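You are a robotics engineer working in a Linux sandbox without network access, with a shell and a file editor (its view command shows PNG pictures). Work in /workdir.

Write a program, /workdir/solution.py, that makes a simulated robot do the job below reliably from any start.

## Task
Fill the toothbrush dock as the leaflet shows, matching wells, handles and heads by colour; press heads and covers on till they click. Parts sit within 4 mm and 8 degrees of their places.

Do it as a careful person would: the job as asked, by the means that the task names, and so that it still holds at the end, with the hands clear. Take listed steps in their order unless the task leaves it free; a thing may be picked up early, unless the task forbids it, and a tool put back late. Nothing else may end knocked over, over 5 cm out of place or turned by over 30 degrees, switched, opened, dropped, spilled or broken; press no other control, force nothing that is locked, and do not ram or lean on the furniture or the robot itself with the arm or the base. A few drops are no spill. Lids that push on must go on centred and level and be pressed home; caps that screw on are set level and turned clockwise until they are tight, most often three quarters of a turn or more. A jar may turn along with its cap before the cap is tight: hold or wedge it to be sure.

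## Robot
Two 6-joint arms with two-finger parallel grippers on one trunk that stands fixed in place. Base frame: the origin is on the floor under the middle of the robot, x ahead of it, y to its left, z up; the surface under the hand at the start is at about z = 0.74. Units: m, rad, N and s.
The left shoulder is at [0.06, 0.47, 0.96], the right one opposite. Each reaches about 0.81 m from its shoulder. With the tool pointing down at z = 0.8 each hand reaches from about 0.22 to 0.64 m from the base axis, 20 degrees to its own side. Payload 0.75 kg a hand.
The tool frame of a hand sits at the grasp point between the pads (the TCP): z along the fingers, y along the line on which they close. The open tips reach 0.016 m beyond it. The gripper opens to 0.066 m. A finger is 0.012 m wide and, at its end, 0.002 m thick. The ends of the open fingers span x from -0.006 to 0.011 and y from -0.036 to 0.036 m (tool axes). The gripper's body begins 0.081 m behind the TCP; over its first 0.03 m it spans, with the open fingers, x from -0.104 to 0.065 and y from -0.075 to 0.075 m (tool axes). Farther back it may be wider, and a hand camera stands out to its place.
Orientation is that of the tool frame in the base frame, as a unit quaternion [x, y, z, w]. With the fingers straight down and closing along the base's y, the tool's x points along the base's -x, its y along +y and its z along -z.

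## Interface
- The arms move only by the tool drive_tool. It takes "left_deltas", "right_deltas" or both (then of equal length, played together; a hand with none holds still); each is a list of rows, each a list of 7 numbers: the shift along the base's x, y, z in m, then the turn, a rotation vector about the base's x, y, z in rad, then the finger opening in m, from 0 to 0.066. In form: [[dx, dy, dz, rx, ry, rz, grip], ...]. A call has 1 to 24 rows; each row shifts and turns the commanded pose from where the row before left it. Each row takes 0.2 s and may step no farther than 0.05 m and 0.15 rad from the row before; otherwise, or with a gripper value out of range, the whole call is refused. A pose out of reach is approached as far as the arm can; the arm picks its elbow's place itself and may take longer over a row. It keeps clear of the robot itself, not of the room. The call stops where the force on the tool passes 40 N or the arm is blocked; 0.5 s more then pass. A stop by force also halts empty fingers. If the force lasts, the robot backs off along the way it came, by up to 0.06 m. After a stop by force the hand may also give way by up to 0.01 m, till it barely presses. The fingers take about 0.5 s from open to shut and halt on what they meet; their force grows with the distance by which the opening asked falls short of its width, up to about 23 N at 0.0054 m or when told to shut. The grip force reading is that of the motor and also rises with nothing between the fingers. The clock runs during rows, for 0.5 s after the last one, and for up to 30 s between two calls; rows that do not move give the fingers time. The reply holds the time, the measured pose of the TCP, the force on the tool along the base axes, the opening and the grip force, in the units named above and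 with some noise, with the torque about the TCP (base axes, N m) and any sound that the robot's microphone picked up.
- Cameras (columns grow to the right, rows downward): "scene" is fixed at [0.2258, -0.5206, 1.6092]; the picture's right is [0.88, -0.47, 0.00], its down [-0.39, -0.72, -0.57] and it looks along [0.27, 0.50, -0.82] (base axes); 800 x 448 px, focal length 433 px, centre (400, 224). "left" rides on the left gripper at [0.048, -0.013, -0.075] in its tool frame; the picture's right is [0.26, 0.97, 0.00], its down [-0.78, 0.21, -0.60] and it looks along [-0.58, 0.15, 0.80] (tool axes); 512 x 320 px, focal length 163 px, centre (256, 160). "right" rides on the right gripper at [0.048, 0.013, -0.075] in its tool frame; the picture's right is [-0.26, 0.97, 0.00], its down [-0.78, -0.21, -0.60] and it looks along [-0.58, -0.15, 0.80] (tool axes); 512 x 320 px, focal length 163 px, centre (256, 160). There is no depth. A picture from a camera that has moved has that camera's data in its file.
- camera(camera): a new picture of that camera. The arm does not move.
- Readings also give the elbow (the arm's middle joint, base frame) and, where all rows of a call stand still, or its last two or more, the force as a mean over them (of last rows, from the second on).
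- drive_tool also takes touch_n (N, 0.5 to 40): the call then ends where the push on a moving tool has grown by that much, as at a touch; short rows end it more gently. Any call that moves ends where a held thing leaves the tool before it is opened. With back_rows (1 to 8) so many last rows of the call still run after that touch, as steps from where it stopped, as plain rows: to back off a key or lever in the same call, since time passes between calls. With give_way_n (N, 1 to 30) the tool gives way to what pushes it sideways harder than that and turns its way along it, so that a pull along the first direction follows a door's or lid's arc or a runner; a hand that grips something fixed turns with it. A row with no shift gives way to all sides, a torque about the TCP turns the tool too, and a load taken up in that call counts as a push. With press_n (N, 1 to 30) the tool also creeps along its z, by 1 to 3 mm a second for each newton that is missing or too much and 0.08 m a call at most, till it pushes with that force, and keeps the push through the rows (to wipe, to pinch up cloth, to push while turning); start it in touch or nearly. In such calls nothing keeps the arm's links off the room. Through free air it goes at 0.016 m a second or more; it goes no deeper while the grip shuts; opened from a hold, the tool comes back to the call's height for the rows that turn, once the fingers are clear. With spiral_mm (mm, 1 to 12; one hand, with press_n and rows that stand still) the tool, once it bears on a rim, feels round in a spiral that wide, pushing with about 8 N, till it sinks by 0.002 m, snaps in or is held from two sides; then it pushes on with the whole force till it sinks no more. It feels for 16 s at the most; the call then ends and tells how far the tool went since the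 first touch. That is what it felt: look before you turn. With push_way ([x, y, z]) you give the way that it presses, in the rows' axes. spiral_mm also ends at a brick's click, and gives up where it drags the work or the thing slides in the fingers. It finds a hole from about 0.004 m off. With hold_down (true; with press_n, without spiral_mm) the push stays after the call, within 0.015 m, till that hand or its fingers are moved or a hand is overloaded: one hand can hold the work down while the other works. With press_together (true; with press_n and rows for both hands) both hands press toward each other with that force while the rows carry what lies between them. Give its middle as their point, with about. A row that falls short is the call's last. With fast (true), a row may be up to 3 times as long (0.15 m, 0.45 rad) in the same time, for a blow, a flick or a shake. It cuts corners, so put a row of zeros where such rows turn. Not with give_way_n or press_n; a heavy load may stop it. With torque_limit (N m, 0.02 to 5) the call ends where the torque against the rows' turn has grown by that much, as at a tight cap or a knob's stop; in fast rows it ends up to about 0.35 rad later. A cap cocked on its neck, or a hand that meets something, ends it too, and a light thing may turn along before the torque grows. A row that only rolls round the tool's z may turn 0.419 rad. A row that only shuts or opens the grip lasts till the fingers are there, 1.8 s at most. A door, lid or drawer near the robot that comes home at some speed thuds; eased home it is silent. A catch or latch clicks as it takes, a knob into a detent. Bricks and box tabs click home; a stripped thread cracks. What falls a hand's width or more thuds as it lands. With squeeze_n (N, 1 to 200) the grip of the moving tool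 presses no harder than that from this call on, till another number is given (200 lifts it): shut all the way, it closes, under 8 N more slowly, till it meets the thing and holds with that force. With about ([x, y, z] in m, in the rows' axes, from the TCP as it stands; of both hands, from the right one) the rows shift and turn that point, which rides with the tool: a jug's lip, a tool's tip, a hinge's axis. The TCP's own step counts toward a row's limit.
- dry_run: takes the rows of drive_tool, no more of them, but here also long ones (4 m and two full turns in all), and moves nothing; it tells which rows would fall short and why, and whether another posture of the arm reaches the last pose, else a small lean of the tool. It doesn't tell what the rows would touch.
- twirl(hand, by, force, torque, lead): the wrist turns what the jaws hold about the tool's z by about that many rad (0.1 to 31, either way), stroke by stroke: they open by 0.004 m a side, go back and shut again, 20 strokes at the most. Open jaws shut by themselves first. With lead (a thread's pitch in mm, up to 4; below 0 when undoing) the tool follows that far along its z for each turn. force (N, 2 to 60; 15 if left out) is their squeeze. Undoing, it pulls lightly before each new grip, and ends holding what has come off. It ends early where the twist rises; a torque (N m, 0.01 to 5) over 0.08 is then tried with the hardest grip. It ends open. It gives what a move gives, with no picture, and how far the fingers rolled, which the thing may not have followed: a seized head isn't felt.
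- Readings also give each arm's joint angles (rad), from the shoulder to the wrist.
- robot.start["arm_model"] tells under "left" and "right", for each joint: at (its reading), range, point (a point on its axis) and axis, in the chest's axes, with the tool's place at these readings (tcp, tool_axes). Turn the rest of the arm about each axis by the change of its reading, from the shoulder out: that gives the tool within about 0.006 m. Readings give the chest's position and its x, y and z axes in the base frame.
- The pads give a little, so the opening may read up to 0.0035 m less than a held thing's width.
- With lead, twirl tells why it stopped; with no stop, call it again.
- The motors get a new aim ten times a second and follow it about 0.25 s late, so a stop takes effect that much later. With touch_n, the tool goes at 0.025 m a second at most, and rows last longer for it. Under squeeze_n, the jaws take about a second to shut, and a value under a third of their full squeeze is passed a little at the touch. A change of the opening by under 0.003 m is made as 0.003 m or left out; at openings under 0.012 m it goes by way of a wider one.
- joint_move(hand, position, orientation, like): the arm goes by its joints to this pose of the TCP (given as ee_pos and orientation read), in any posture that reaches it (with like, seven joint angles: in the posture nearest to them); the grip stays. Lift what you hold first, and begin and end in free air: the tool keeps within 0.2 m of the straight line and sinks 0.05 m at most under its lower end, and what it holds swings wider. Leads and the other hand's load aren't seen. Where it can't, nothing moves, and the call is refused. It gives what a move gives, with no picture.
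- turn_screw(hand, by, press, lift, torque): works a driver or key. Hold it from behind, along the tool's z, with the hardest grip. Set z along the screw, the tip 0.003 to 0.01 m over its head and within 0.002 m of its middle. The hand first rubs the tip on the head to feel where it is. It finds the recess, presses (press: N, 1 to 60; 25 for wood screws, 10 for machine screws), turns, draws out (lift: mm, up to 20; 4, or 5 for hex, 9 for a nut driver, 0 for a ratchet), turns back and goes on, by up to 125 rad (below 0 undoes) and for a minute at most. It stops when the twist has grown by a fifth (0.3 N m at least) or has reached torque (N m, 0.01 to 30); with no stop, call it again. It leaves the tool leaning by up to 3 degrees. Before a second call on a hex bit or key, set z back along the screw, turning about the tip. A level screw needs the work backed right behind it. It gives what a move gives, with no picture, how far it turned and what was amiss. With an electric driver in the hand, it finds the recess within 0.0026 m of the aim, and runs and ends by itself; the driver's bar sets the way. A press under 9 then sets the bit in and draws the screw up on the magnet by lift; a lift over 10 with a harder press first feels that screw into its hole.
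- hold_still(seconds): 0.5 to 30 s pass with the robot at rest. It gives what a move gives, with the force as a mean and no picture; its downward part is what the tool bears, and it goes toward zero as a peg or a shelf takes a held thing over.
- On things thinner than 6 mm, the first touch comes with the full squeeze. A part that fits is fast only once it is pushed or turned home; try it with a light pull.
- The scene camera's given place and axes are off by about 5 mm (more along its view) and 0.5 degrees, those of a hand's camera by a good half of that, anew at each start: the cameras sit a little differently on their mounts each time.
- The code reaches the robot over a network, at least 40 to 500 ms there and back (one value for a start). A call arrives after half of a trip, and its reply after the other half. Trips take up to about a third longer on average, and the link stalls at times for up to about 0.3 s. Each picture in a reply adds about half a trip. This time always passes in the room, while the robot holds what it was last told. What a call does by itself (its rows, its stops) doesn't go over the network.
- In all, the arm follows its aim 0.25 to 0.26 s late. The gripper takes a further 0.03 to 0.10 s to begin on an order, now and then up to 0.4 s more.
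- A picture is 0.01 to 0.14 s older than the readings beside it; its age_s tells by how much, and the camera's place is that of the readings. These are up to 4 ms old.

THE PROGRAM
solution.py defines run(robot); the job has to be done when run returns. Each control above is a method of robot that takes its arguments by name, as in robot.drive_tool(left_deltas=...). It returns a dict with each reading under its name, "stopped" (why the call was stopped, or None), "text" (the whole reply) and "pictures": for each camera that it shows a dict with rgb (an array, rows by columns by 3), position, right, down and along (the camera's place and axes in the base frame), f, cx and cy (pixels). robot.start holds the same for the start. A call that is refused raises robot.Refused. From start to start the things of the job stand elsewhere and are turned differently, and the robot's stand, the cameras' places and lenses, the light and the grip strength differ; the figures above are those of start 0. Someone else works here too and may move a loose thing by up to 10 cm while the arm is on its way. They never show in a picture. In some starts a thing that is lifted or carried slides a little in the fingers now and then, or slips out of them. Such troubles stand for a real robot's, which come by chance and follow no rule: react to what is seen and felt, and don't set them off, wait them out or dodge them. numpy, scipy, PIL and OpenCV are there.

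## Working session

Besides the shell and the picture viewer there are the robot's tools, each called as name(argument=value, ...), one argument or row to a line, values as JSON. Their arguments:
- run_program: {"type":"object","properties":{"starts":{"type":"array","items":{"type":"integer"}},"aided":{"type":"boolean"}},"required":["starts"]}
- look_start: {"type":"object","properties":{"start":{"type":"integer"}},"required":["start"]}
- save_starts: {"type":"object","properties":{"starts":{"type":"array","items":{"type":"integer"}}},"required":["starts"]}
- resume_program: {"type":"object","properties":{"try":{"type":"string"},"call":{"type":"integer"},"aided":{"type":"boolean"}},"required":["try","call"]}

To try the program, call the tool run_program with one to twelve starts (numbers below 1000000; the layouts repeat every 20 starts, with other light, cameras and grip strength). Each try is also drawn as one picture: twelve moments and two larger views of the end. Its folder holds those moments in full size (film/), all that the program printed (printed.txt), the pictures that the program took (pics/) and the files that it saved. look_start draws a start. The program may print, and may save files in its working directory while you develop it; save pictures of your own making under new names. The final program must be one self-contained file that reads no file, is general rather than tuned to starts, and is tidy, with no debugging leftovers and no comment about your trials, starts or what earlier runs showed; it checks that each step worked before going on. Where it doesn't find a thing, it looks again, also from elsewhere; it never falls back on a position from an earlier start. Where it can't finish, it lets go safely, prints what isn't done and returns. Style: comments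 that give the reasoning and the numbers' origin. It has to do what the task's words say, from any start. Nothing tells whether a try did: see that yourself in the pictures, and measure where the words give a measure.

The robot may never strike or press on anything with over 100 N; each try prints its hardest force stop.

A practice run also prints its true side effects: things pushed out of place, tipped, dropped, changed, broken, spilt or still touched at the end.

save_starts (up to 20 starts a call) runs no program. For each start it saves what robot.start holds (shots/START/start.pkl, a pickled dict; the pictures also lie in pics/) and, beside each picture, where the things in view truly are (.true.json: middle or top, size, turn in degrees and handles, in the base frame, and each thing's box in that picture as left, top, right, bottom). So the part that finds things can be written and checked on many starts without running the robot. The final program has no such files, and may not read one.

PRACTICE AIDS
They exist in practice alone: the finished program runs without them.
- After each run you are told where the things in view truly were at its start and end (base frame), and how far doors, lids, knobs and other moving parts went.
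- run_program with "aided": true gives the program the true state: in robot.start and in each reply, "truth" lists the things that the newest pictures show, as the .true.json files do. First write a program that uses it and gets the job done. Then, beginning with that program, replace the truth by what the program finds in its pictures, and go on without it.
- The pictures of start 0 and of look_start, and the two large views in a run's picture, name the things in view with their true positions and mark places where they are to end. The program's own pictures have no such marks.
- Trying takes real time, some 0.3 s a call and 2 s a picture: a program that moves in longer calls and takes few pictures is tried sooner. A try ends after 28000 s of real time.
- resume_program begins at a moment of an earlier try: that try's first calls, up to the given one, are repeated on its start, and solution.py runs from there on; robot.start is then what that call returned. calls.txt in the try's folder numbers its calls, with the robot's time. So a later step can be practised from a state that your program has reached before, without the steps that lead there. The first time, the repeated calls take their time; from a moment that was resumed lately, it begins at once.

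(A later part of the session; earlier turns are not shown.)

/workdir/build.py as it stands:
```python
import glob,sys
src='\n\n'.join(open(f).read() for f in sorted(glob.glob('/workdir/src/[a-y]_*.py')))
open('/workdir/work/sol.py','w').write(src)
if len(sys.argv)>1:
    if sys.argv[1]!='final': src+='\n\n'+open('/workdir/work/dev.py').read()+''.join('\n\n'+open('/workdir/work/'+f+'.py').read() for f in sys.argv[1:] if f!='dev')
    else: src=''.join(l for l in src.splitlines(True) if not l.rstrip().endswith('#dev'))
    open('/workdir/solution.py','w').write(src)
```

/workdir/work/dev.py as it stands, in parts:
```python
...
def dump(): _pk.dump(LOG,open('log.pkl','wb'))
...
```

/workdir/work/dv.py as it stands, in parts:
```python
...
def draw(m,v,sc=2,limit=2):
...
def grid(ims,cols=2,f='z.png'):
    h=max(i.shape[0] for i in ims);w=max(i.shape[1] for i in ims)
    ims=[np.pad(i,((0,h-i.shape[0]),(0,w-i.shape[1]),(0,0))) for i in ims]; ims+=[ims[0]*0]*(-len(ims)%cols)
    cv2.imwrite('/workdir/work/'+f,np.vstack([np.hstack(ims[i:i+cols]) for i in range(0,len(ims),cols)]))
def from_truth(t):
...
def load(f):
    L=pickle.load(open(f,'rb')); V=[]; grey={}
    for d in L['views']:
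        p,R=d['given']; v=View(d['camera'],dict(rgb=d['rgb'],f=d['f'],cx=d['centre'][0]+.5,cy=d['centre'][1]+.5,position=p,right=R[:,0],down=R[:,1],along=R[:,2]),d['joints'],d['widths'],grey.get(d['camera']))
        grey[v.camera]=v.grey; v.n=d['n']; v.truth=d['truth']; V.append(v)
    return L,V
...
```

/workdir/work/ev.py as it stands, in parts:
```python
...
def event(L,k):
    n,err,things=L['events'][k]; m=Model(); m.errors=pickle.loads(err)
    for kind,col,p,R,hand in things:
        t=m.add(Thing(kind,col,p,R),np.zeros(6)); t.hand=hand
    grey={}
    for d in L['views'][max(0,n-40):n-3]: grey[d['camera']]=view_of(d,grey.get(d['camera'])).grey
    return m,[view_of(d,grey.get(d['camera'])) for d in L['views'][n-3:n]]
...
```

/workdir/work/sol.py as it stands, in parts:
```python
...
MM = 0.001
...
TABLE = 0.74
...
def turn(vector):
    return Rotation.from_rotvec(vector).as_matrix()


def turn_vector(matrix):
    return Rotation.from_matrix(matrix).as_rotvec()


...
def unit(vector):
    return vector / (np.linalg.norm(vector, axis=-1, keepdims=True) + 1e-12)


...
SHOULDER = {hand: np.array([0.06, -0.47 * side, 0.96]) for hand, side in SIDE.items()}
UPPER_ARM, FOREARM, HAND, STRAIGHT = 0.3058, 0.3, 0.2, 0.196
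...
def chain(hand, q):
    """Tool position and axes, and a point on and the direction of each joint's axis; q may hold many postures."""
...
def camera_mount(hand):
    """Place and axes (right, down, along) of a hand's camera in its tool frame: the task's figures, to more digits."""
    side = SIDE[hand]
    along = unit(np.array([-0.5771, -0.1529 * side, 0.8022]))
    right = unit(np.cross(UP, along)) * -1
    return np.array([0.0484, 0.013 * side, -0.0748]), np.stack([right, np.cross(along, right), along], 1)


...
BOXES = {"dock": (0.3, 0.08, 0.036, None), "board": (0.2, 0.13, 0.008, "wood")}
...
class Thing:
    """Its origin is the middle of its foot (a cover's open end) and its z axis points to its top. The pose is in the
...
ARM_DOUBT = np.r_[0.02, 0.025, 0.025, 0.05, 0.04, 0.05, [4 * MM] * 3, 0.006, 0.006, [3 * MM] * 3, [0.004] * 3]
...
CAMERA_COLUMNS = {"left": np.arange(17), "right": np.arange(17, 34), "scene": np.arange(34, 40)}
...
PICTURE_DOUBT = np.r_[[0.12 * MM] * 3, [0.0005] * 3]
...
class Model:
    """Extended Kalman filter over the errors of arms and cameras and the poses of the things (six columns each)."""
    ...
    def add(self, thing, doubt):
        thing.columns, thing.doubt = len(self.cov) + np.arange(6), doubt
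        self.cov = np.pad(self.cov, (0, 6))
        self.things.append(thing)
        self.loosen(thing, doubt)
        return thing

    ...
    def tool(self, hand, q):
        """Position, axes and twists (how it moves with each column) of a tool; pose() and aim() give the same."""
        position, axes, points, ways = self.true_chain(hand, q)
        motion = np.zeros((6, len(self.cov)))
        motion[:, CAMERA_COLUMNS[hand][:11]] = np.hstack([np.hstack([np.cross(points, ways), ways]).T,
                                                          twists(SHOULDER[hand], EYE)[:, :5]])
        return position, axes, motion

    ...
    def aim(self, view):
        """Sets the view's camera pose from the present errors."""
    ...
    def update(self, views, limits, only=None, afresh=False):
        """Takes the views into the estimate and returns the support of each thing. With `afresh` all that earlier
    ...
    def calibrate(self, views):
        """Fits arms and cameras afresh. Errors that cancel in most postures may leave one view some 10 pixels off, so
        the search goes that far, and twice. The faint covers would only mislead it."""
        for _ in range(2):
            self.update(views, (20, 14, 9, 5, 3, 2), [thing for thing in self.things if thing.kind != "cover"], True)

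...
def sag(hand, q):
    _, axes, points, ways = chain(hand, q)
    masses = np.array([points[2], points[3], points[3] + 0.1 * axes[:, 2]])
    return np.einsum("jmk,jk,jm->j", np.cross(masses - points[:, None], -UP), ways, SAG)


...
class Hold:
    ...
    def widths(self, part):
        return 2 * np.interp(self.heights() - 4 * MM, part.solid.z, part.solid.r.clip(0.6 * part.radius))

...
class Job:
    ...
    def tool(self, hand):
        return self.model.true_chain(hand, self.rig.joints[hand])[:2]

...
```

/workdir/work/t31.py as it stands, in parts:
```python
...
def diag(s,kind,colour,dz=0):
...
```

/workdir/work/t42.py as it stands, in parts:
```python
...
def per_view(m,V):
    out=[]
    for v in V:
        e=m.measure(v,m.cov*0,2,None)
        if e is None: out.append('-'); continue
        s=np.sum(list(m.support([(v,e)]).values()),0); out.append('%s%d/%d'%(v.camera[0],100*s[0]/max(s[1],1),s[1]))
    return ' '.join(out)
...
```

```bash
cd /workdir/work; cat ev.py; cat t42.py; cat dv.py | head -80; python3 - <<'E'
import pickle,numpy as np
np.set_printoptions(precision=1,suppress=True,linewidth=200)
L=pickle.load(open('../runs/023_start46/log.pkl','rb'))
for i in (0,3,15,16,17,18,19,22,24,25,30,40):
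    e=pickle.loads(L['events'][i][1]); print(i,'L',e[:17]*1e3); print('   R',e[17:34]*1e3)
E
```

```text
"""ev.py RUN EVENT... : draws the model over the three views of an inspect; no EVENT lists them"""
from dv import *
def view_of(d,grey=None):
    p,R=d['given']; return View(d['camera'],dict(rgb=d['rgb'],f=d['f'],cx=d['centre'][0]+.5,cy=d['centre'][1]+.5,position=p,right=R[:,0],down=R[:,1],along=R[:,2]),d['joints'],d['widths'],grey)
def event(L,k):
    n,err,things=L['events'][k]; m=Model(); m.errors=pickle.loads(err)
    for kind,col,p,R,hand in things:
        t=m.add(Thing(kind,col,p,R),np.zeros(6)); t.hand=hand
    grey={}
    for d in L['views'][max(0,n-40):n-3]: grey[d['camera']]=view_of(d,grey.get(d['camera'])).grey
    return m,[view_of(d,grey.get(d['camera'])) for d in L['views'][n-3:n]]
def crop(m,v,im,sc,centre,half=(150,100)):
    c=v.project(centre[None])[0][0]; c=np.clip(c,half,np.array(v.rgb.shape[1::-1])-half).astype(int)
    return im[(c[1]-half[1])*sc:(c[1]+half[1])*sc,(c[0]-half[0])*sc:(c[0]+half[0])*sc]
if __name__=='__main__':
    L=pickle.load(open(f'../runs/{sys.argv[1]}/log.pkl','rb'))
    ims=[]
    for k in map(int,sys.argv[2:]):
        m,V=event(L,k); dock=[t for t in m.things if t.kind=='dock'][0]
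        for v in V:
            m.aim(v); im=draw(m,v,2); ims.append(crop(m,v,im,2,dock.position+.12*UP,(130,130)))
    grid(ims,3)
"""t42.py RUN [draw]: replay the first survey"""
from dv import *
import sol
def first_tour(V):
    n=1
    while V[n].camera!='left' or V[n-1].camera!='right':
        n+=1
        if n>=len(V) or V[n].camera=='scene': break
    return V[:n]
def survey(run,verbose=False):
    L,V=load(f'../runs/{run.split("+")[0]}/log.pkl'); V=first_tour(V); del L
    if '+' in run:
        rng=np.random.default_rng(sum(map(ord,run))); d={h:rng.normal(size=6)*[.012,.012,.012,.03,.025,.03] for h in SIDE}
        for v in V: v.joints={h:v.joints[h]+d[h] for h in SIDE}
    job=Job.__new__(Job); job.model=Model(); job.rng=np.random.default_rng(0); job.mishaps=0
    class R: joints=V[-1].joints; reply={'t':0}
    job.rig=R; job.tour=lambda:V
    sol.dbg=lambda *a: a[0]=='calibrate' and print('%.2f'%a[1],end=' ')
    if verbose: sol.dbg=sol.say=print
    job.survey(); return job,V
def per_view(m,V):
    out=[]
    for v in V:
        e=m.measure(v,m.cov*0,2,None)
        if e is None: out.append('-'); continue
        s=np.sum(list(m.support([(v,e)]).values()),0); out.append('%s%d/%d'%(v.camera[0],100*s[0]/max(s[1],1),s[1]))
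    return ' '.join(out)
if __name__=='__main__':
  for run in [a for a in sys.argv[1:] if a[0]=='0']:
    t0=time.time(); job,V=survey(run,'v' in sys.argv); m=job.model
    z=m.errors/np.sqrt(np.diag(Model().cov))
    print(run,len(m.things),'chi2 %.0f %.0f %.0f'%((z[:17]**2).sum(),(z[17:34]**2).sum(),(z[34:]**2).sum()),' '.join(x.split('/')[0] for x in per_view(m,V).split()),'%.0fs'%(time.time()-t0),flush=True)
    if 'v' in sys.argv: print(m.errors[:17]*1e3,'\n',m.errors[17:34]*1e3)
    if 'draw' in sys.argv:
        for v in V: m.aim(v)
        grid([draw(m,v,1) for v in V[1:]],4)
"""offline helpers"""
from sol import *
import pickle,sys,time
np.set_printoptions(precision=2,suppress=True,linewidth=200)
def q6(r,h): return np.delete(np.array(r[h+'_joint angles']),2)
def mkview(c,r,p): return View(c,p,{h:q6(r,h) for h in SIDE},{h:r[h+'_width'] for h in SIDE})
def draw(m,v,sc=2,limit=2):
    im=cv2.resize(np.ascontiguousarray(v.rgb[:,:,::-1]),None,fx=sc,fy=sc,interpolation=cv2.INTER_CUBIC)
    e=m.measure(v,m.cov*0,limit,None)
    if e is None: return im
    px=m.linearise(v,e)[0]
    for p,f,o,b,l in zip(px,e.found,e.offset,e.blocked,e.looks):
        c=(0,255,0) if f and abs(o)<.5 else (0,255,255) if f and abs(o)<1 else (255,0,255) if f else (128,128,128) if b or l=='white' else (0,0,255)
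        cv2.circle(im,tuple(((p+.5)*sc-.5).round().astype(int).tolist()),1,c,-1)
    return im
def grid(ims,cols=2,f='z.png'):
    h=max(i.shape[0] for i in ims);w=max(i.shape[1] for i in ims)
    ims=[np.pad(i,((0,h-i.shape[0]),(0,w-i.shape[1]),(0,0))) for i in ims]; ims+=[ims[0]*0]*(-len(ims)%cols)
    cv2.imwrite('/workdir/work/'+f,np.vstack([np.hstack(ims[i:i+cols]) for i in range(0,len(ims),cols)]))
def from_truth(t):
    n=t['name']; c=np.array(t['centre'],float); Z=about(2,t.get('yaw',0)*DEG)
    if n=='toothbrush dock': return Thing('dock',COLOURS,[*c[:2],TABLE],Z)
    if 'board' in n: return Thing('board',None,[*c[:2],TABLE],Z)
    kind=n.split()[-1]
    if kind not in PROFILES: return None
    th=Thing(kind,n.split()[0] if kind in('handle','head') else None,c,Z@about(1,t['tilt']*DEG))
    th.position=c-th.axes[:,2]*th.length/2
    if t['tilt']==0: th.position[2]=t['foot_top_z'][0]
    return th
def side(v,p,R,L,sc=6,w=22):
    """picture on the plane through the axis that faces the camera"""
    a=R[:,2]; e=unit(np.cross(a,v.position-p)); zz,xx=np.mgrid[L/MM+8:-8:-1/sc,-w:w:1/sc]
    px=v.project(p+zz[...,None]*MM*a+xx[...,None]*MM*e)[0].astype(np.float32)
    im=cv2.remap(np.ascontiguousarray(v.rgb[:,:,::-1]),px,None,cv2.INTER_CUBIC)
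    for z in range(0,int(L/MM)+8,5):
        y=int((L/MM+8-z)*sc); cv2.line(im,(0,y),(12 if z%10 else 22,y),(0,0,0),1)
        if z%10==0: cv2.putText(im,str(z),(2,y-2),0,.35,(0,0,200),1)
    return im
def load(f):
    L=pickle.load(open(f,'rb')); V=[]; grey={}
    for d in L['views']:
        p,R=d['given']; v=View(d['camera'],dict(rgb=d['rgb'],f=d['f'],cx=d['centre'][0]+.5,cy=d['centre'][1]+.5,position=p,right=R[:,0],down=R[:,1],along=R[:,2]),d['joints'],d['widths'],grey.get(d['camera']))
        grey[v.camera]=v.grey; v.n=d['n']; v.truth=d['truth']; V.append(v)
    return L,V
import glob
SURV=sorted(glob.glob('/workdir/runs/006*/log.pkl')+glob.glob('/workdir/runs/009*/log.pkl'))
0 L [ -3.2  -1.9   4.7   3.7 -31.2  -1.    1.6   0.7   1.7   0.2   0.5   0.8   1.3   1.2  -1.9   3.1   5.6]
   R [  9.7 -10.1   2.8 -44.6 -25.2 -27.2  -1.8   1.5   1.7  -5.6  -2.9   2.9  -1.7  -8.7  -1.2  13.1  -2.7]
3 L [ -3.4  -2.    4.6   3.9 -31.4  -1.2   1.4   0.8   1.6   0.3   0.1   0.8   1.3   1.2  -2.    3.3   5.6]
   R [ 11.9  -7.7   4.4 -45.8 -26.6 -24.8  -1.    0.7   3.2  -4.1  -1.8   3.   -1.7  -8.7  -1.5  12.3  -2.5]
15 L [ -2.8  -3.3   3.8   3.8 -30.2  -0.8   1.7   0.7   1.6   1.4   3.    0.9   1.3   1.3  -1.8   1.7   5.6]
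   R [ 16.2  -8.9   2.2 -46.9 -21.6 -20.6   0.7  -0.1   2.6  -5.    0.    3.   -1.9  -8.8  -3.   11.9  -3.7]
16 L [ -2.   -3.8   3.9   3.7 -30.1  -0.5   1.9   1.    1.6   1.5   3.4   0.9   1.4   1.3  -1.7   1.6   5.7]
   R [ 16.6  -9.1   2.1 -46.8 -21.1 -20.3   0.9  -0.2   2.1  -4.7  -0.5   3.   -1.9  -8.8  -3.2  12.2  -3.6]
17 L [ -2.1  -3.9   4.2   3.8 -30.3  -0.5   1.9   1.1   1.6   1.5   3.4   0.9   1.4   1.3  -1.8   1.6   5.8]
   R [ 16.9  -9.    2.  -46.7 -20.9 -20.3   1.   -0.4   2.   -4.6  -0.7   3.   -1.9  -8.8  -3.2  12.2  -3.6]
18 L [ -2.1  -3.6   4.4   3.9 -30.4  -0.5   2.    1.1   1.6   1.2   3.1   0.9   1.3   1.3  -1.8   1.7   5.8]
   R [ 16.8  -9.3   2.2 -46.7 -21.  -20.3   0.9  -0.3   2.1  -4.9  -0.7   3.   -1.9  -8.8  -3.1  12.3  -3.6]
19 L [ -2.4  -3.4   4.7   4.  -30.7  -0.7   1.9   1.1   1.7   1.    2.8   0.9   1.3   1.3  -1.8   1.7   5.7]
   R [ 16.3  -8.7   2.4 -46.8 -21.7 -20.6   0.7  -0.2   2.3  -4.5  -0.6   3.   -1.8  -8.9  -3.   12.3  -3.4]
22 L [ -2.4  -2.2   5.    4.  -30.8  -0.6   1.9   0.8   1.3   0.2   1.    0.9   1.4   1.3  -1.7   2.1   6. ]
   R [ 16.1 -10.7   1.4 -46.3 -21.6 -21.5   0.5   0.1   2.6  -6.7   2.1   3.   -1.8  -8.9  -2.6  11.9  -3.1]
24 L [ -2.3  -2.    4.6   3.9 -30.5  -0.4   1.8   0.9   0.8   0.3   0.1   0.9   1.4   1.3  -1.9   1.9   6. ]
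   R [ 15.9  -6.1  -0.1 -46.2 -21.9 -21.7   0.2  -0.1   2.6  -3.9  -0.    3.1  -1.8  -8.9  -2.3  11.5  -3.2]
25 L [ -2.3  -1.8   4.6   3.9 -30.5  -0.4   1.8   0.9   0.8   0.1   0.1   0.9   1.4   1.3  -1.9   1.9   5.9]
   R [ 15.9  -5.8  -0.3 -46.2 -21.9 -21.8   0.2  -0.1   2.6  -3.9  -0.1   3.1  -1.8  -8.9  -2.3  11.5  -3.2]
30 L [ -2.2  -1.7   4.5   3.9 -30.4  -0.6   1.8   1.    0.7  -0.2   0.    0.9   1.3   1.3  -1.9   1.8   5.7]
   R [ 15.9  -4.7  -0.9 -46.3 -21.9 -21.9  -0.   -0.    2.9  -4.2  -0.6   3.1  -1.7  -8.9  -2.1  11.5  -3. ]
40 L [ -2.3  -1.5   4.3   3.9 -30.2  -0.7   1.8   1.1   0.6  -0.8   0.1   0.9   1.3   1.3  -1.9   1.7   5.4]
   R [ 16.1  -3.3  -1.9 -46.3 -21.9 -22.2  -0.2  -0.1   3.3  -4.9  -1.3   3.1  -1.7  -9.   -1.7  11.6  -2.7]
```

```bash
cd /workdir/work; python3 - <<'E'
from ev import *
L=pickle.load(open('../runs/023_start46/log.pkl','rb'))
ims=[]
for k in (22,24):
    m,V=event(L,k)
    v=[v for v in V if v.camera=='right'][0]; m.aim(v); ims.append(draw(m,v,3))
grid(ims,1)
E
```

```text
(no output)
```

View /workdir/work/z.png

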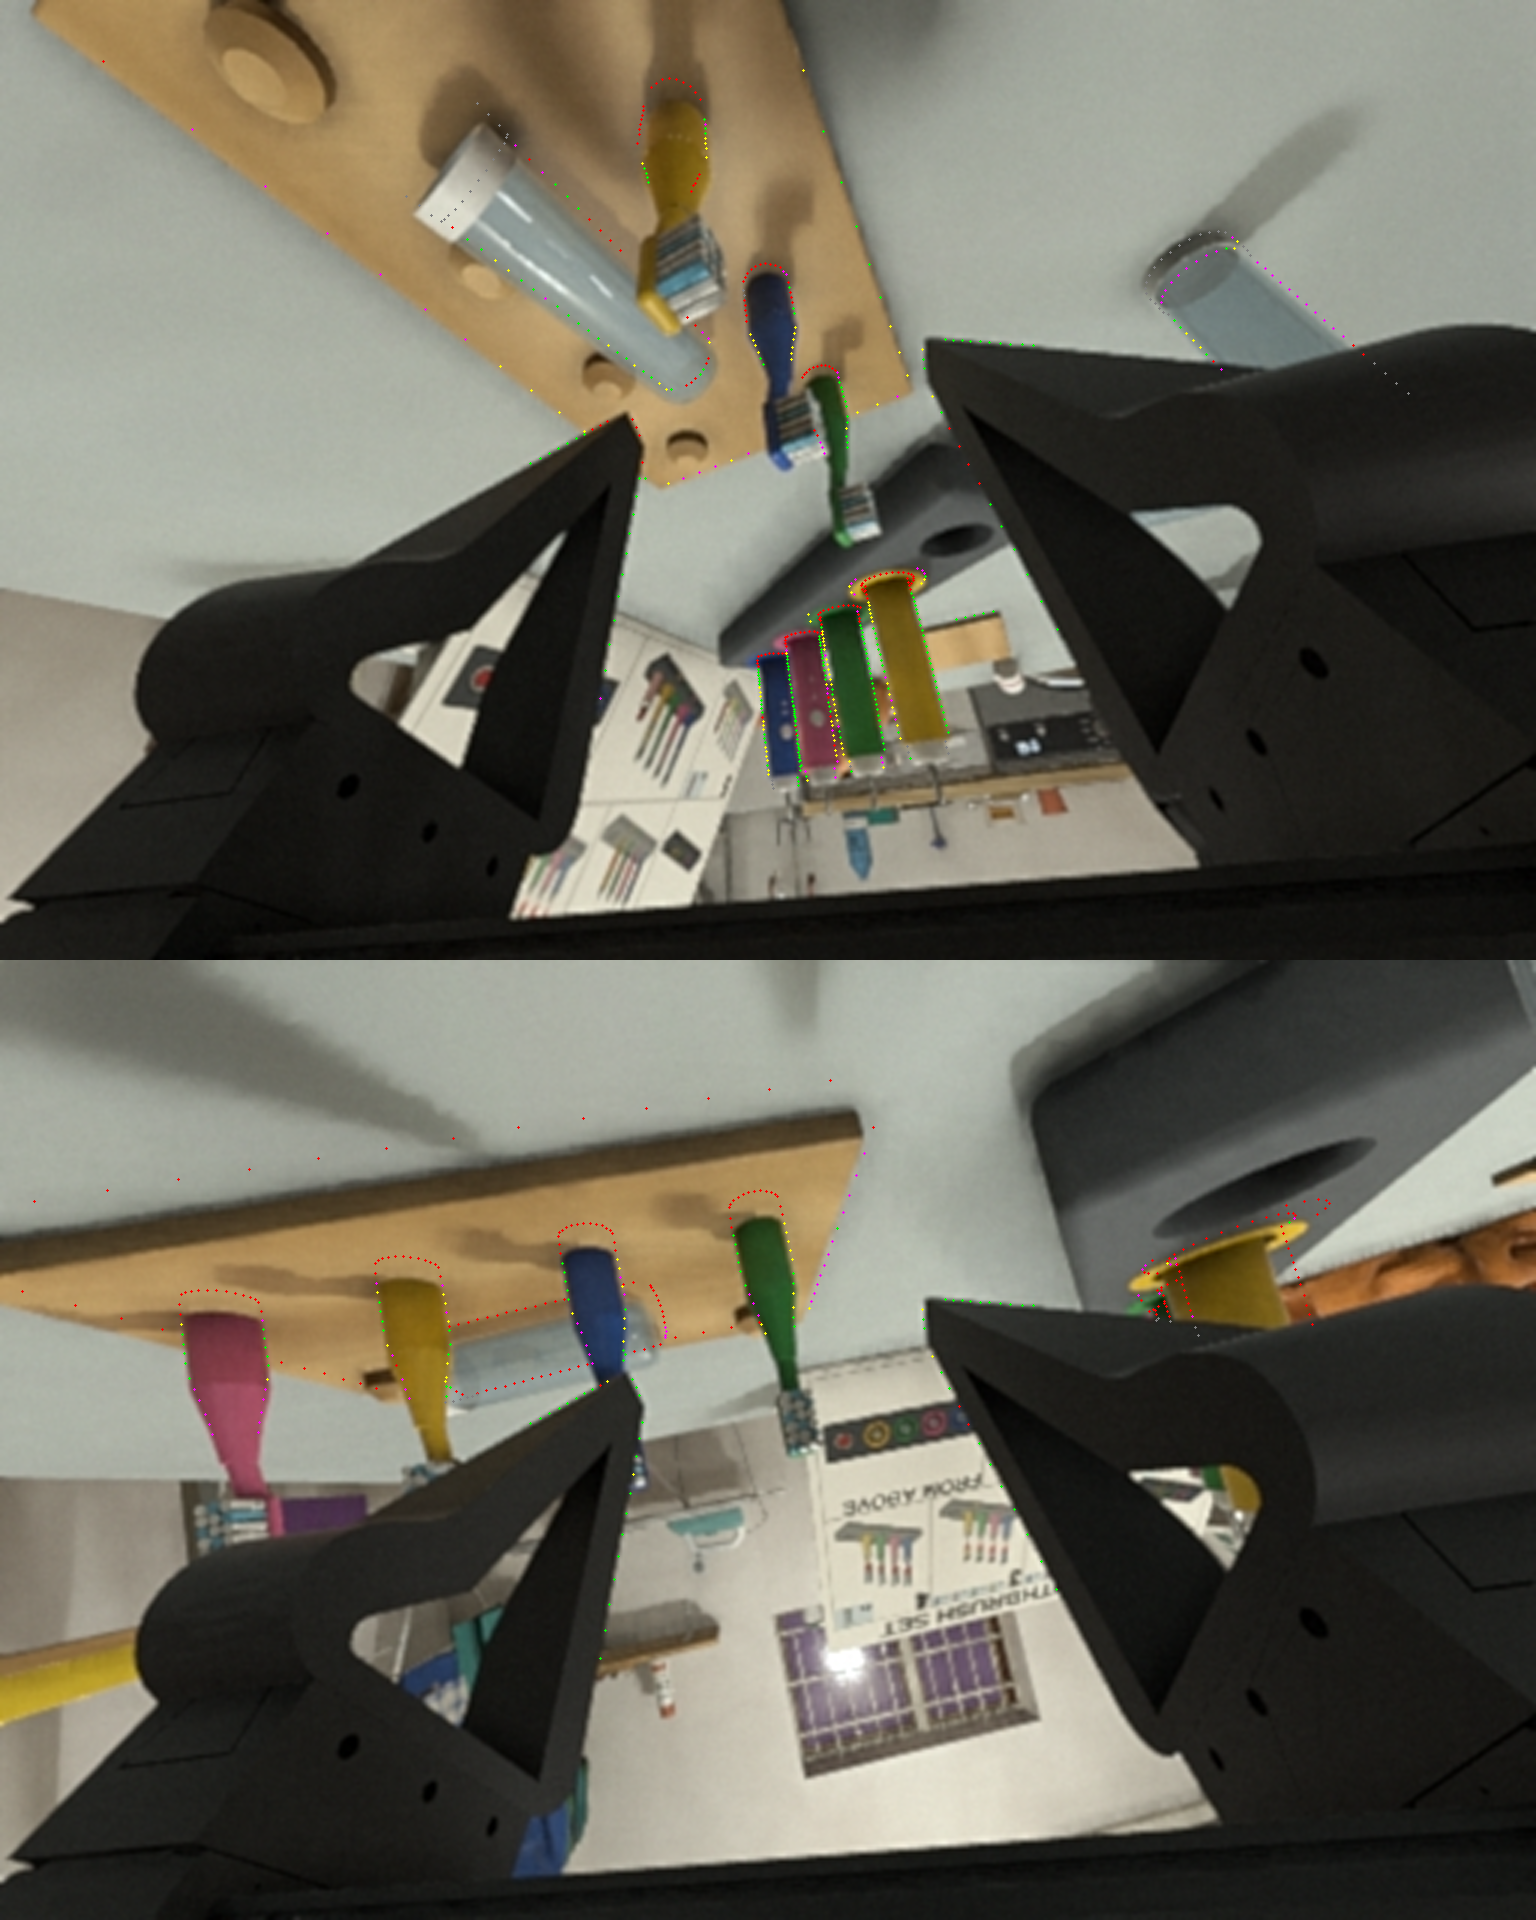

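```bash
cd /workdir/work; python3 ../build.py; python3 t42.py 023_start46 v draw 2>&1 | tail -4; python3 - <<'E'
import pickle,numpy as np,glob
np.set_printoptions(precision=1,suppress=True,linewidth=200)
for f in sorted(glob.glob('../runs/023*/log.pkl')):
    L=pickle.load(open(f,'rb'))
    e=pickle.loads(L['events'][-1][1]); fs={v['camera']:round(v['f'],1) for v in L['views'][:20]}
    print(f[8:19],fs,'L',e[11:17]*1e3,'R',e[28:34]*1e3)
E
```

```text
survey t 0 16 things; missing []
023_start46 16 chi2 5 24 1 s87 l80 l83 l80 l71 l65 l80 l83 l77 r78 r83 r77 r74 r71 r79 r79 r80 34s
[ -3.28  -2.22   4.53   4.14 -31.05  -0.8    1.67   0.7    1.78   0.85   0.48   0.81   1.4    1.23  -1.46   3.29   5.85] 
 [  9.9   -9.64   2.71 -44.63 -25.28 -26.82  -1.76   1.4    1.7   -5.7   -3.19   2.93  -1.65  -8.7   -1.27  12.65  -2.56]
023_start21 {'scene': 441.6, 'left': 162.7, 'right': 162.7} L [-2.6 -0.   3.3  1.  -0.7  1.5] R [-1.2 -1.3  4.   0.5 -1.7 -5.9]
023_start23 {'scene': 561.5, 'left': 162.7, 'right': 162.7} L [-0.4 -1.1  2.9  0.4 -2.4  1.6] R [-1.8  0.8  0.1  0.6 -1.9 -0.4]
023_start31 {'scene': 446.8, 'left': 162.7, 'right': 162.7} L [ 1.3  1.  -3.5 -2.1  3.1  3.3] R [ 0.5 -2.6 -2.3 -1.4 -3.9 -1.3]
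023_start33 {'scene': 564.9, 'left': 162.7, 'right': 162.7} L [-2.4 -0.5  2.1 -0.5 -5.9 -4. ] R [-1.5 -2.9  0.9 -1.9  5.2  2. ]
023_start34 {'scene': 485.4, 'left': 162.7, 'right': 162.7} L [ 3.5  0.3 -0.7  0.5  0.7  2. ] R [ 3.9  0.2 -1.4  4.4 -2.8  4.1]
023_start40 {'scene': 615.4, 'left': 162.7, 'right': 162.7} L [ 0.  -0.4 -1.8 -6.4 -2.6 -1.7] R [-2.  -1.2  1.9 -1.5  0.9  0.4]
023_start42 {'scene': 501.6, 'left': 162.7, 'right': 162.7} L [ 3.9 -0.8 -7.2  0.   2.5 -1.8] R [ 4.1  1.3 -4.5 -2.7 -1.5 -3.7]
023_start44 {'scene': 592.8, 'left': 162.7, 'right': 162.7} L [-0.5 -0.5  1.7 -1.9  9.  -0.4] R [ 1.4 -1.2 -1.8  6.9  1.7  6.4]
023_start45 {'scene': 465.7, 'left': 162.7, 'right': 162.7} L [-1.9 -0.1  0.5  4.   0.5  2.1] R [-2.8 -1.9  2.7  3.2  0.7 -5.3]
023_start46 {'scene': 615.4, 'left': 162.7, 'right': 162.7} L [ 0.9  1.3  1.3 -2.   1.6  5.3] R [ 3.1 -1.6 -9.2 -1.7 12.  -2.5]
023_start47 {'scene': 615.4, 'left': 162.7, 'right': 162.7} L [ 0.5 -0.3 -5.5  1.3 -1.4 -3.1] R [ 1.1  0.7 -3.8  0.9  1.3  3. ]
023_start8/ {'scene': 564.2, 'left': 162.7, 'right': 162.7} L [-0.1  0.9  0.4 -0.9 -2.2 -0.3] R [ 1.  -0.4  0.7 -5.  -0.3 -2.4]
```

View /workdir/work/z.png

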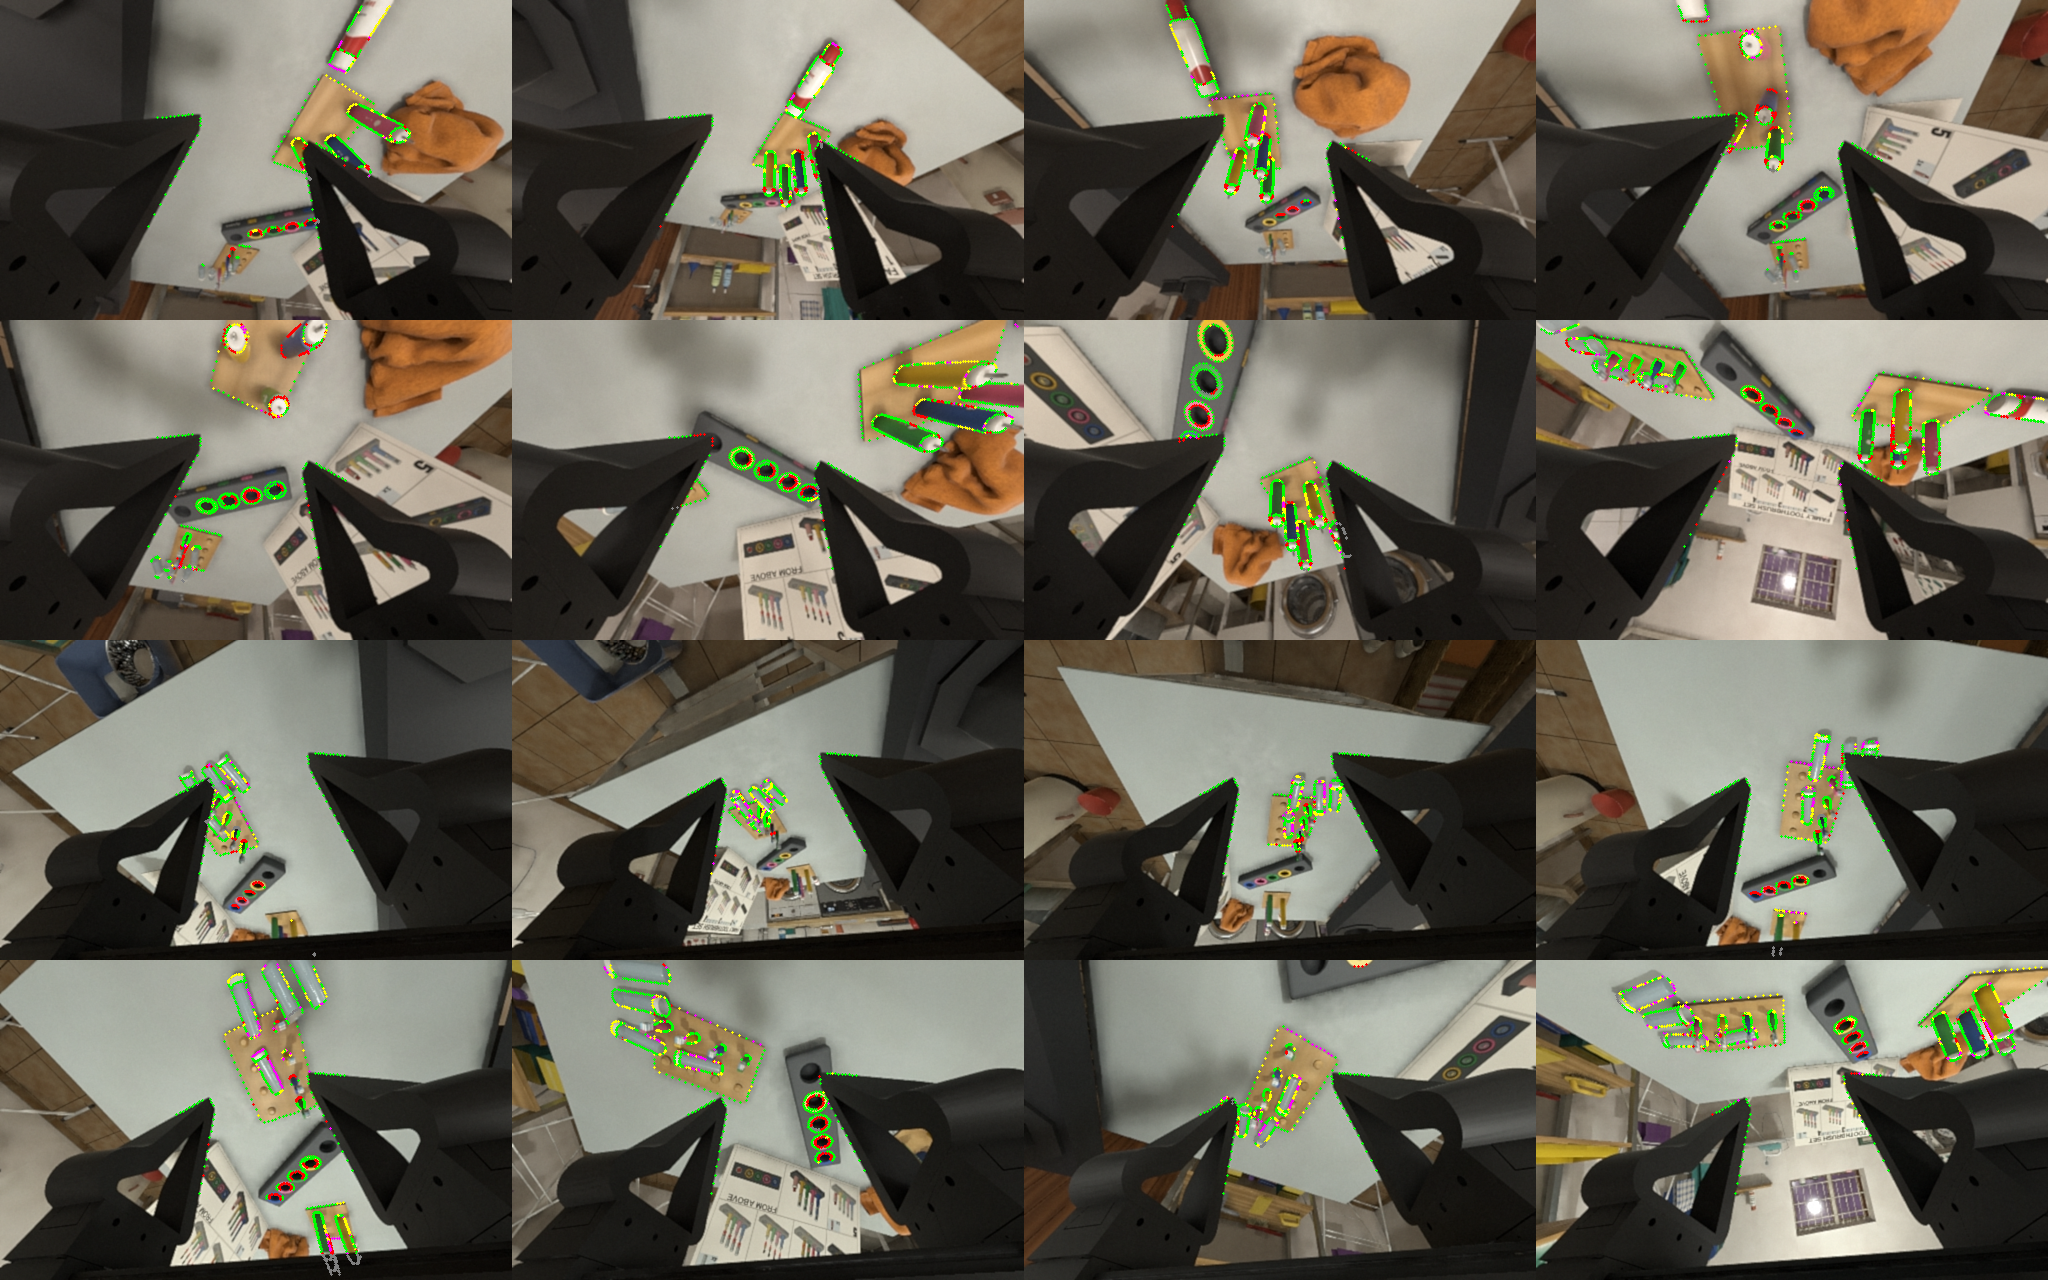

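```bash
cd /workdir/work; cat > t60.py <<'E'
from ev import *
from t42 import per_view
L,V=load('../runs/023_start46/log.pkl')
n22,n23,n24=[L['events'][k][0] for k in (22,23,24)]
print(n22,n23,n24)
m,_=event(L,23)
for t in m.things:
    t.doubt=np.r_[[.01]*2,0,0,0,.05] if t.kind in BOXES else np.r_[[.01]*2,.001,.02,.02,0] if t.axes[2,2]>.95 else np.r_[[.01]*3,.05,.05,.05]
views=V[n22-3:n24]
views=[v for v in views if v.camera!='scene'][:22]+[V[n24-2]]+[V[n23-2],V[n22-1]]
print(per_view(m,views))
print(m.errors[17:34]*1e3)
for i in range(3):
    m.calibrate(views)
    print(per_view(m,views)); print(m.errors[:17]*1e3); print(m.errors[17:34]*1e3)
for v in views: m.aim(v)
grid([draw(m,v,2) for v in (views[1],views[-3])],1)
E
python3 t60.py
```

```text
86 102 120
l80/379 r60/530 l77/393 l92/193 l70/684 l64/708 l58/500 l72/835 r77/573 r83/281 r71/739 r63/695 r68/305 r70/670 l70/352 r58/550 l73/886 l93/174 l70/722 l66/761 l66/971 l63/431 r8/320 r58/550 s75/588
[ 15.86  -9.43   1.14 -46.16 -21.95 -21.33   0.44   0.11   2.62  -5.95   1.58   3.06  -1.81  -8.91  -2.66  11.64  -3.38]
l83/382 r71/533 l76/394 l93/180 l70/686 l64/706 l59/500 l74/827 r79/582 r79/285 r69/730 r61/705 r45/291 r73/655 l69/352 r66/543 l74/895 l93/174 l71/723 l66/761 l70/969 l63/439 r47/307 r66/543 s75/616
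[ -3.14  -0.67   3.81   3.64 -30.2   -0.94   1.23  -0.23  -0.2   -0.43  -2.91   0.84   1.33   1.34  -2.04   2.4    5.51]
[ 13.58 -11.79  -6.79 -48.48 -18.92 -22.42  -1.48   0.65   2.3  -12.03  12.75   4.02  -1.62  -9.02  -0.28   2.03  -2.98]
l83/382 r72/532 l76/394 l93/180 l70/687 l64/705 l59/500 l75/828 r79/584 r79/283 r68/730 r62/706 r46/292 r73/655 l69/352 r67/541 l74/895 l93/174 l71/721 l66/761 l70/969 l63/439 r46/307 r67/541 s75/616
[ -3.12  -0.71   3.83   3.65 -30.22  -0.99   1.28  -0.43  -0.16  -0.37  -2.86   0.84   1.33   1.34  -2.04   2.4    5.46]
[ 13.58 -11.97  -6.79 -48.49 -18.88 -22.39  -1.43   0.45   2.41 -12.19  13.03   4.02  -1.62  -9.01  -0.26   2.    -2.96]
l83/382 r72/528 l75/394 l93/180 l70/689 l64/706 l59/500 l74/826 r80/584 r79/283 r68/729 r62/706 r46/292 r73/656 l69/352 r67/543 l75/894 l92/174 l71/722 l66/761 l70/970 l63/438 r47/308 r67/543 s74/615
[ -2.88  -0.67   3.8    3.63 -30.18  -0.91   1.34  -0.48  -0.18  -0.41  -2.88   0.84   1.33   1.34  -2.02   2.39   5.5 ]
[ 13.28 -11.67  -6.91 -48.48 -18.89 -22.4   -1.62   0.45   2.46 -12.12  12.93   4.01  -1.62  -9.    -0.22   2.    -3.01]
```

View /workdir/work/z.png

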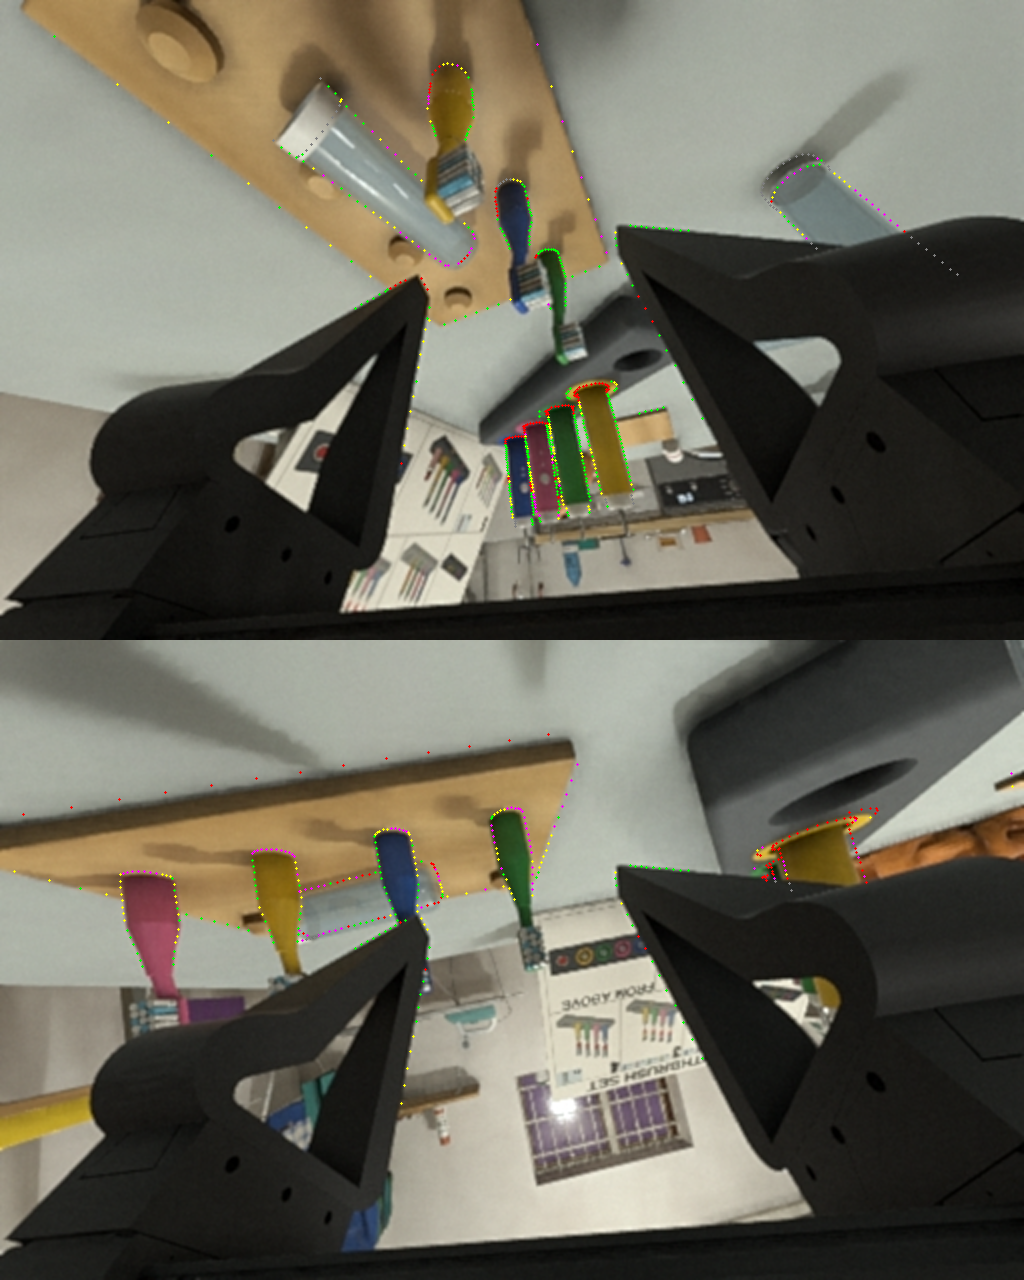

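```bash
cd /workdir/work; cat > t61.py <<'E'
"""t61.py RUN HAND: free camera pose per view against the truth -> poses_RUN_HAND.pkl"""
from ev import *
import sol
sol.finger_outline=lambda w: ()
def poses(run,hand,most=70):
    L,V=load(f'../runs/{run}/log.pkl'); out=[]; last=None
    ends=np.array([e[0] for e in L['events']])
    for i,v in enumerate(V):
        if v.camera!=hand: continue
        q=v.joints[hand]
        if any(np.abs(q-o[0]).max()<.03 for o in out): continue
        k=min(np.searchsorted(ends,i+1),len(ends)-1)
        m=Model(); m.errors=pickle.loads(L['events'][k][1]).copy()
        T=v.truth
        mine=[t for t in L['events'][k][2] if t[0]=='dock'][0]
        td=[t for t in L['truth'].values() if t['name']=='toothbrush dock'][0]
        m.errors[CAMERA_COLUMNS[hand][6:8]]+=np.array(td['centre'][:2])-mine[2][:2]
        for t in T:
            th=from_truth(t)
            if th is None or th.kind in('cover','pump','board') or t.get('tilt',0)!=0: continue
            if th.kind=='dock': th=Thing('dock',mine[1],[*t['centre'][:2],TABLE],mine[3])
            m.add(th,np.array([.3*MM,.3*MM,.2*MM,.002,.002,.004*(th.kind=='dock')]))
        if not m.things: continue
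        c=CAMERA_COLUMNS[hand][-6:]
        m.cov[:40,:40]=0; m.cov[c,c]=np.r_[[.006]*3,[.01]*3]**2
        cov0=m.cov.copy()
        for r in range(2):
            m.cov=cov0.copy(); s=m.update([v],(14,9,5,3,2))
        fits,due=np.sum(list(s.values()),0)
        if fits>60 and fits>.5*due:
            ax=m.tool(hand,q)[1]; B=linalg.block_diag(ax,ax)
            out.append((q,v.position.copy(),v.axes.copy(),B@m.cov[np.ix_(c,c)]@B.T,fits,due,i,v.widths[hand]))
        if len(out)>=most: break
    pickle.dump((out,pickle.loads(L['events'][-1][1])[CAMERA_COLUMNS[hand]]),open(f'poses_{run}_{hand}.pkl','wb')); print(run,hand,len(out))
if __name__=='__main__':
    for a in sys.argv[1:]: poses(*a.split(':'))
E
cat > t62.py <<'E'
"""t62.py RUN:HAND...: which terms explain the free camera poses"""
from dv import *
from scipy.optimize import least_squares
def cam(hand,q,x,ex):
    e=x[:17]; q=q+e[:6]
    if 'grav' in ex: q=q+sag(hand,q)*np.r_[0,ex['grav'],0]
    if 'gain' in ex: q=q+ex['gain']*(q-[.7,.3,1.5,0,.8,0])
    if 'sin' in ex: q=q+ex['sin'][:6]*np.sin(q)+ex['sin'][6:]*np.cos(q)
    p,R,pts,ways=chain(hand,q)
    if 'len' in ex: p=p+ex['len'][0]*unit(pts[2]-pts[1])+ex['len'][1]*unit(pts[3]-pts[2])
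    tilt=turn([*e[9:11],0]); p=SHOULDER[hand]+e[6:9]+tilt@(p-SHOULDER[hand]); R=tilt@R
    off,mount=camera_mount(hand)
    return p+R@(off+e[11:14]),R@turn(e[14:17])@mount
SIZES=dict(grav=(4,.5),gain=(6,.01),sin=(12,.01),len=(2,.003))
def fit(hand,P,e0,names,pin=False):
    sd=np.concatenate([ARM_DOUBT*2]+[[SIZES[n][1]]*SIZES[n][0] for n in names]); x0=np.zeros(len(sd))
    if pin: sd[11:14]=1e-4; x0[11:14]=e0[11:14]
    W=[np.linalg.inv(np.linalg.cholesky(o[3]+np.diag(PICTURE_DOUBT**2))) for o in P]
    def parts(x):
        ex={};k=17
        for n in names: ex[n]=x[k:k+SIZES[n][0]];k+=SIZES[n][0]
        return ex
    def res(x):
        ex=parts(x); r=[]
        for o,w in zip(P,W):
            p,R=cam(hand,o[0],x,ex); r.append(w@np.r_[p-o[1],turn_vector(R@o[2].T)])
        return np.r_[np.concatenate(r),(x-x0)/sd]
    s=least_squares(res,np.r_[e0,np.zeros(len(sd)-17)],x_scale=sd,loss='soft_l1',f_scale=2)
    r=res(s.x)[:6*len(P)].reshape(-1,6); print('  ',names,'pin' if pin else '','rms %.2f med %.2f'%(np.sqrt((r**2).mean()),np.median(np.linalg.norm(r,axis=1))/6**.5),np.round(s.x[:17]*1e3,1),{k:np.round(v*1e3,1).tolist() for k,v in parts(s.x).items()})
    return r
np.set_printoptions(precision=1,linewidth=250)
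for a in sys.argv[1:]:
    run,hand=a.split(':'); P,e0=pickle.load(open(f'poses_{run}_{hand}.pkl','rb')); print(a,len(P),'online',np.round(e0*1e3,1))
    fit(hand,P,e0,[],True)
    for names in ([],['grav'],['len'],['gain']): r=fit(hand,P,e0,names)
E
(python3 t61.py 023_start46:right & python3 t61.py 023_start46:left; wait); python3 t62.py 023_start46:right 023_start46:left
```

```text
023_start46 right 56
023_start46 left 51
023_start46:right 56 online [ 16.5  -2.6  -1.9 -46.2 -21.8 -22.3  -0.2  -0.2   2.7  -4.6  -2.9   3.1  -1.6  -9.2  -1.7  12.   -2.5]
   [] pin rms 1.71 med 0.93 [ 15.3  -7.9   0.  -49.5 -18.8   6.5  -3.8   1.4   0.4  -5.1   6.9   7.4  -1.6 -13.    1.    2.5 -31. ] {}
   []  rms 1.69 med 0.88 [ 15.2  -8.7   0.8 -49.7 -18.9 -24.5  -3.4   1.5   0.3  -5.    7.5   7.3   0.5 -13.3   1.5   2.4  -0.1] {}
   ['grav']  rms 1.70 med 0.85 [ 15.3  -8.9   1.4 -49.7 -18.7 -24.5  -3.3   1.5   0.4  -4.9   7.3   7.3   0.5 -13.3   1.5   2.5  -0.1] {'grav': [21.7, -74.5, 103.4, -57.3]}
   ['len']  rms 1.69 med 0.83 [ 15.2  -9.3   0.9 -49.8 -18.9 -24.5  -3.    1.8   0.6  -5.3   7.9   7.4   0.5 -13.4   1.5   2.4  -0.1] {'len': [-0.5, -0.1]}
   ['gain']  rms 1.68 med 0.82 [ 15.1  -7.   -2.1 -49.6 -18.9 -24.4  -3.8   1.2   1.1  -6.2   8.3   7.3   0.5 -13.3   1.4   2.5  -0.1] {'gain': [-1.5, -0.0, 0.8, -0.2, 0.4, -0.0]}
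023_start46:left 51 online [ -2.5  -1.6   4.4   3.8 -30.2  -0.8   1.6   1.1   0.2  -1.1  -0.3   0.9   1.3   1.3  -2.    1.6   5.3]
   [] pin rms 1.01 med 0.90 [ -1.1  -0.2   4.2   3.7 -30.3   3.8  -4.2   0.9  -0.2  -2.4  -1.9   1.    1.2   1.3  -2.9   2.5   9.9] {}
   []  rms 1.00 med 0.86 [ -1.1  -0.8   4.5   3.7 -30.3  -6.1  -4.1   0.9  -0.1  -2.2  -1.5   1.1   0.7   1.3  -3.    2.2  -0. ] {}
   ['grav']  rms 0.99 med 0.86 [ -1.1  -4.9   7.    3.7 -30.2  -6.1  -3.8   0.6  -0.6  -1.8  -0.9   1.1   0.7   1.1  -3.1   2.4  -0. ] {'grav': [89.3, -111.2, -125.0, -218.5]}
   ['len']  rms 1.00 med 0.88 [ -1.1  -0.7   4.6   3.7 -30.4  -6.1  -4.3   1.   -0.3  -2.3  -1.7   1.1   0.7   1.3  -3.    2.1  -0. ] {'len': [0.3, 0.0]}
   ['gain']  rms 0.95 med 0.81 [ -1.2   0.4   1.6   3.9 -29.5  -6.3  -4.6   1.2  -0.2  -2.1  -1.4   0.8   0.7   1.2  -3.1   3.   -0. ] {'gain': [-0.5, 2.4, 2.3, -0.0, 1.1, -0.3]}
```

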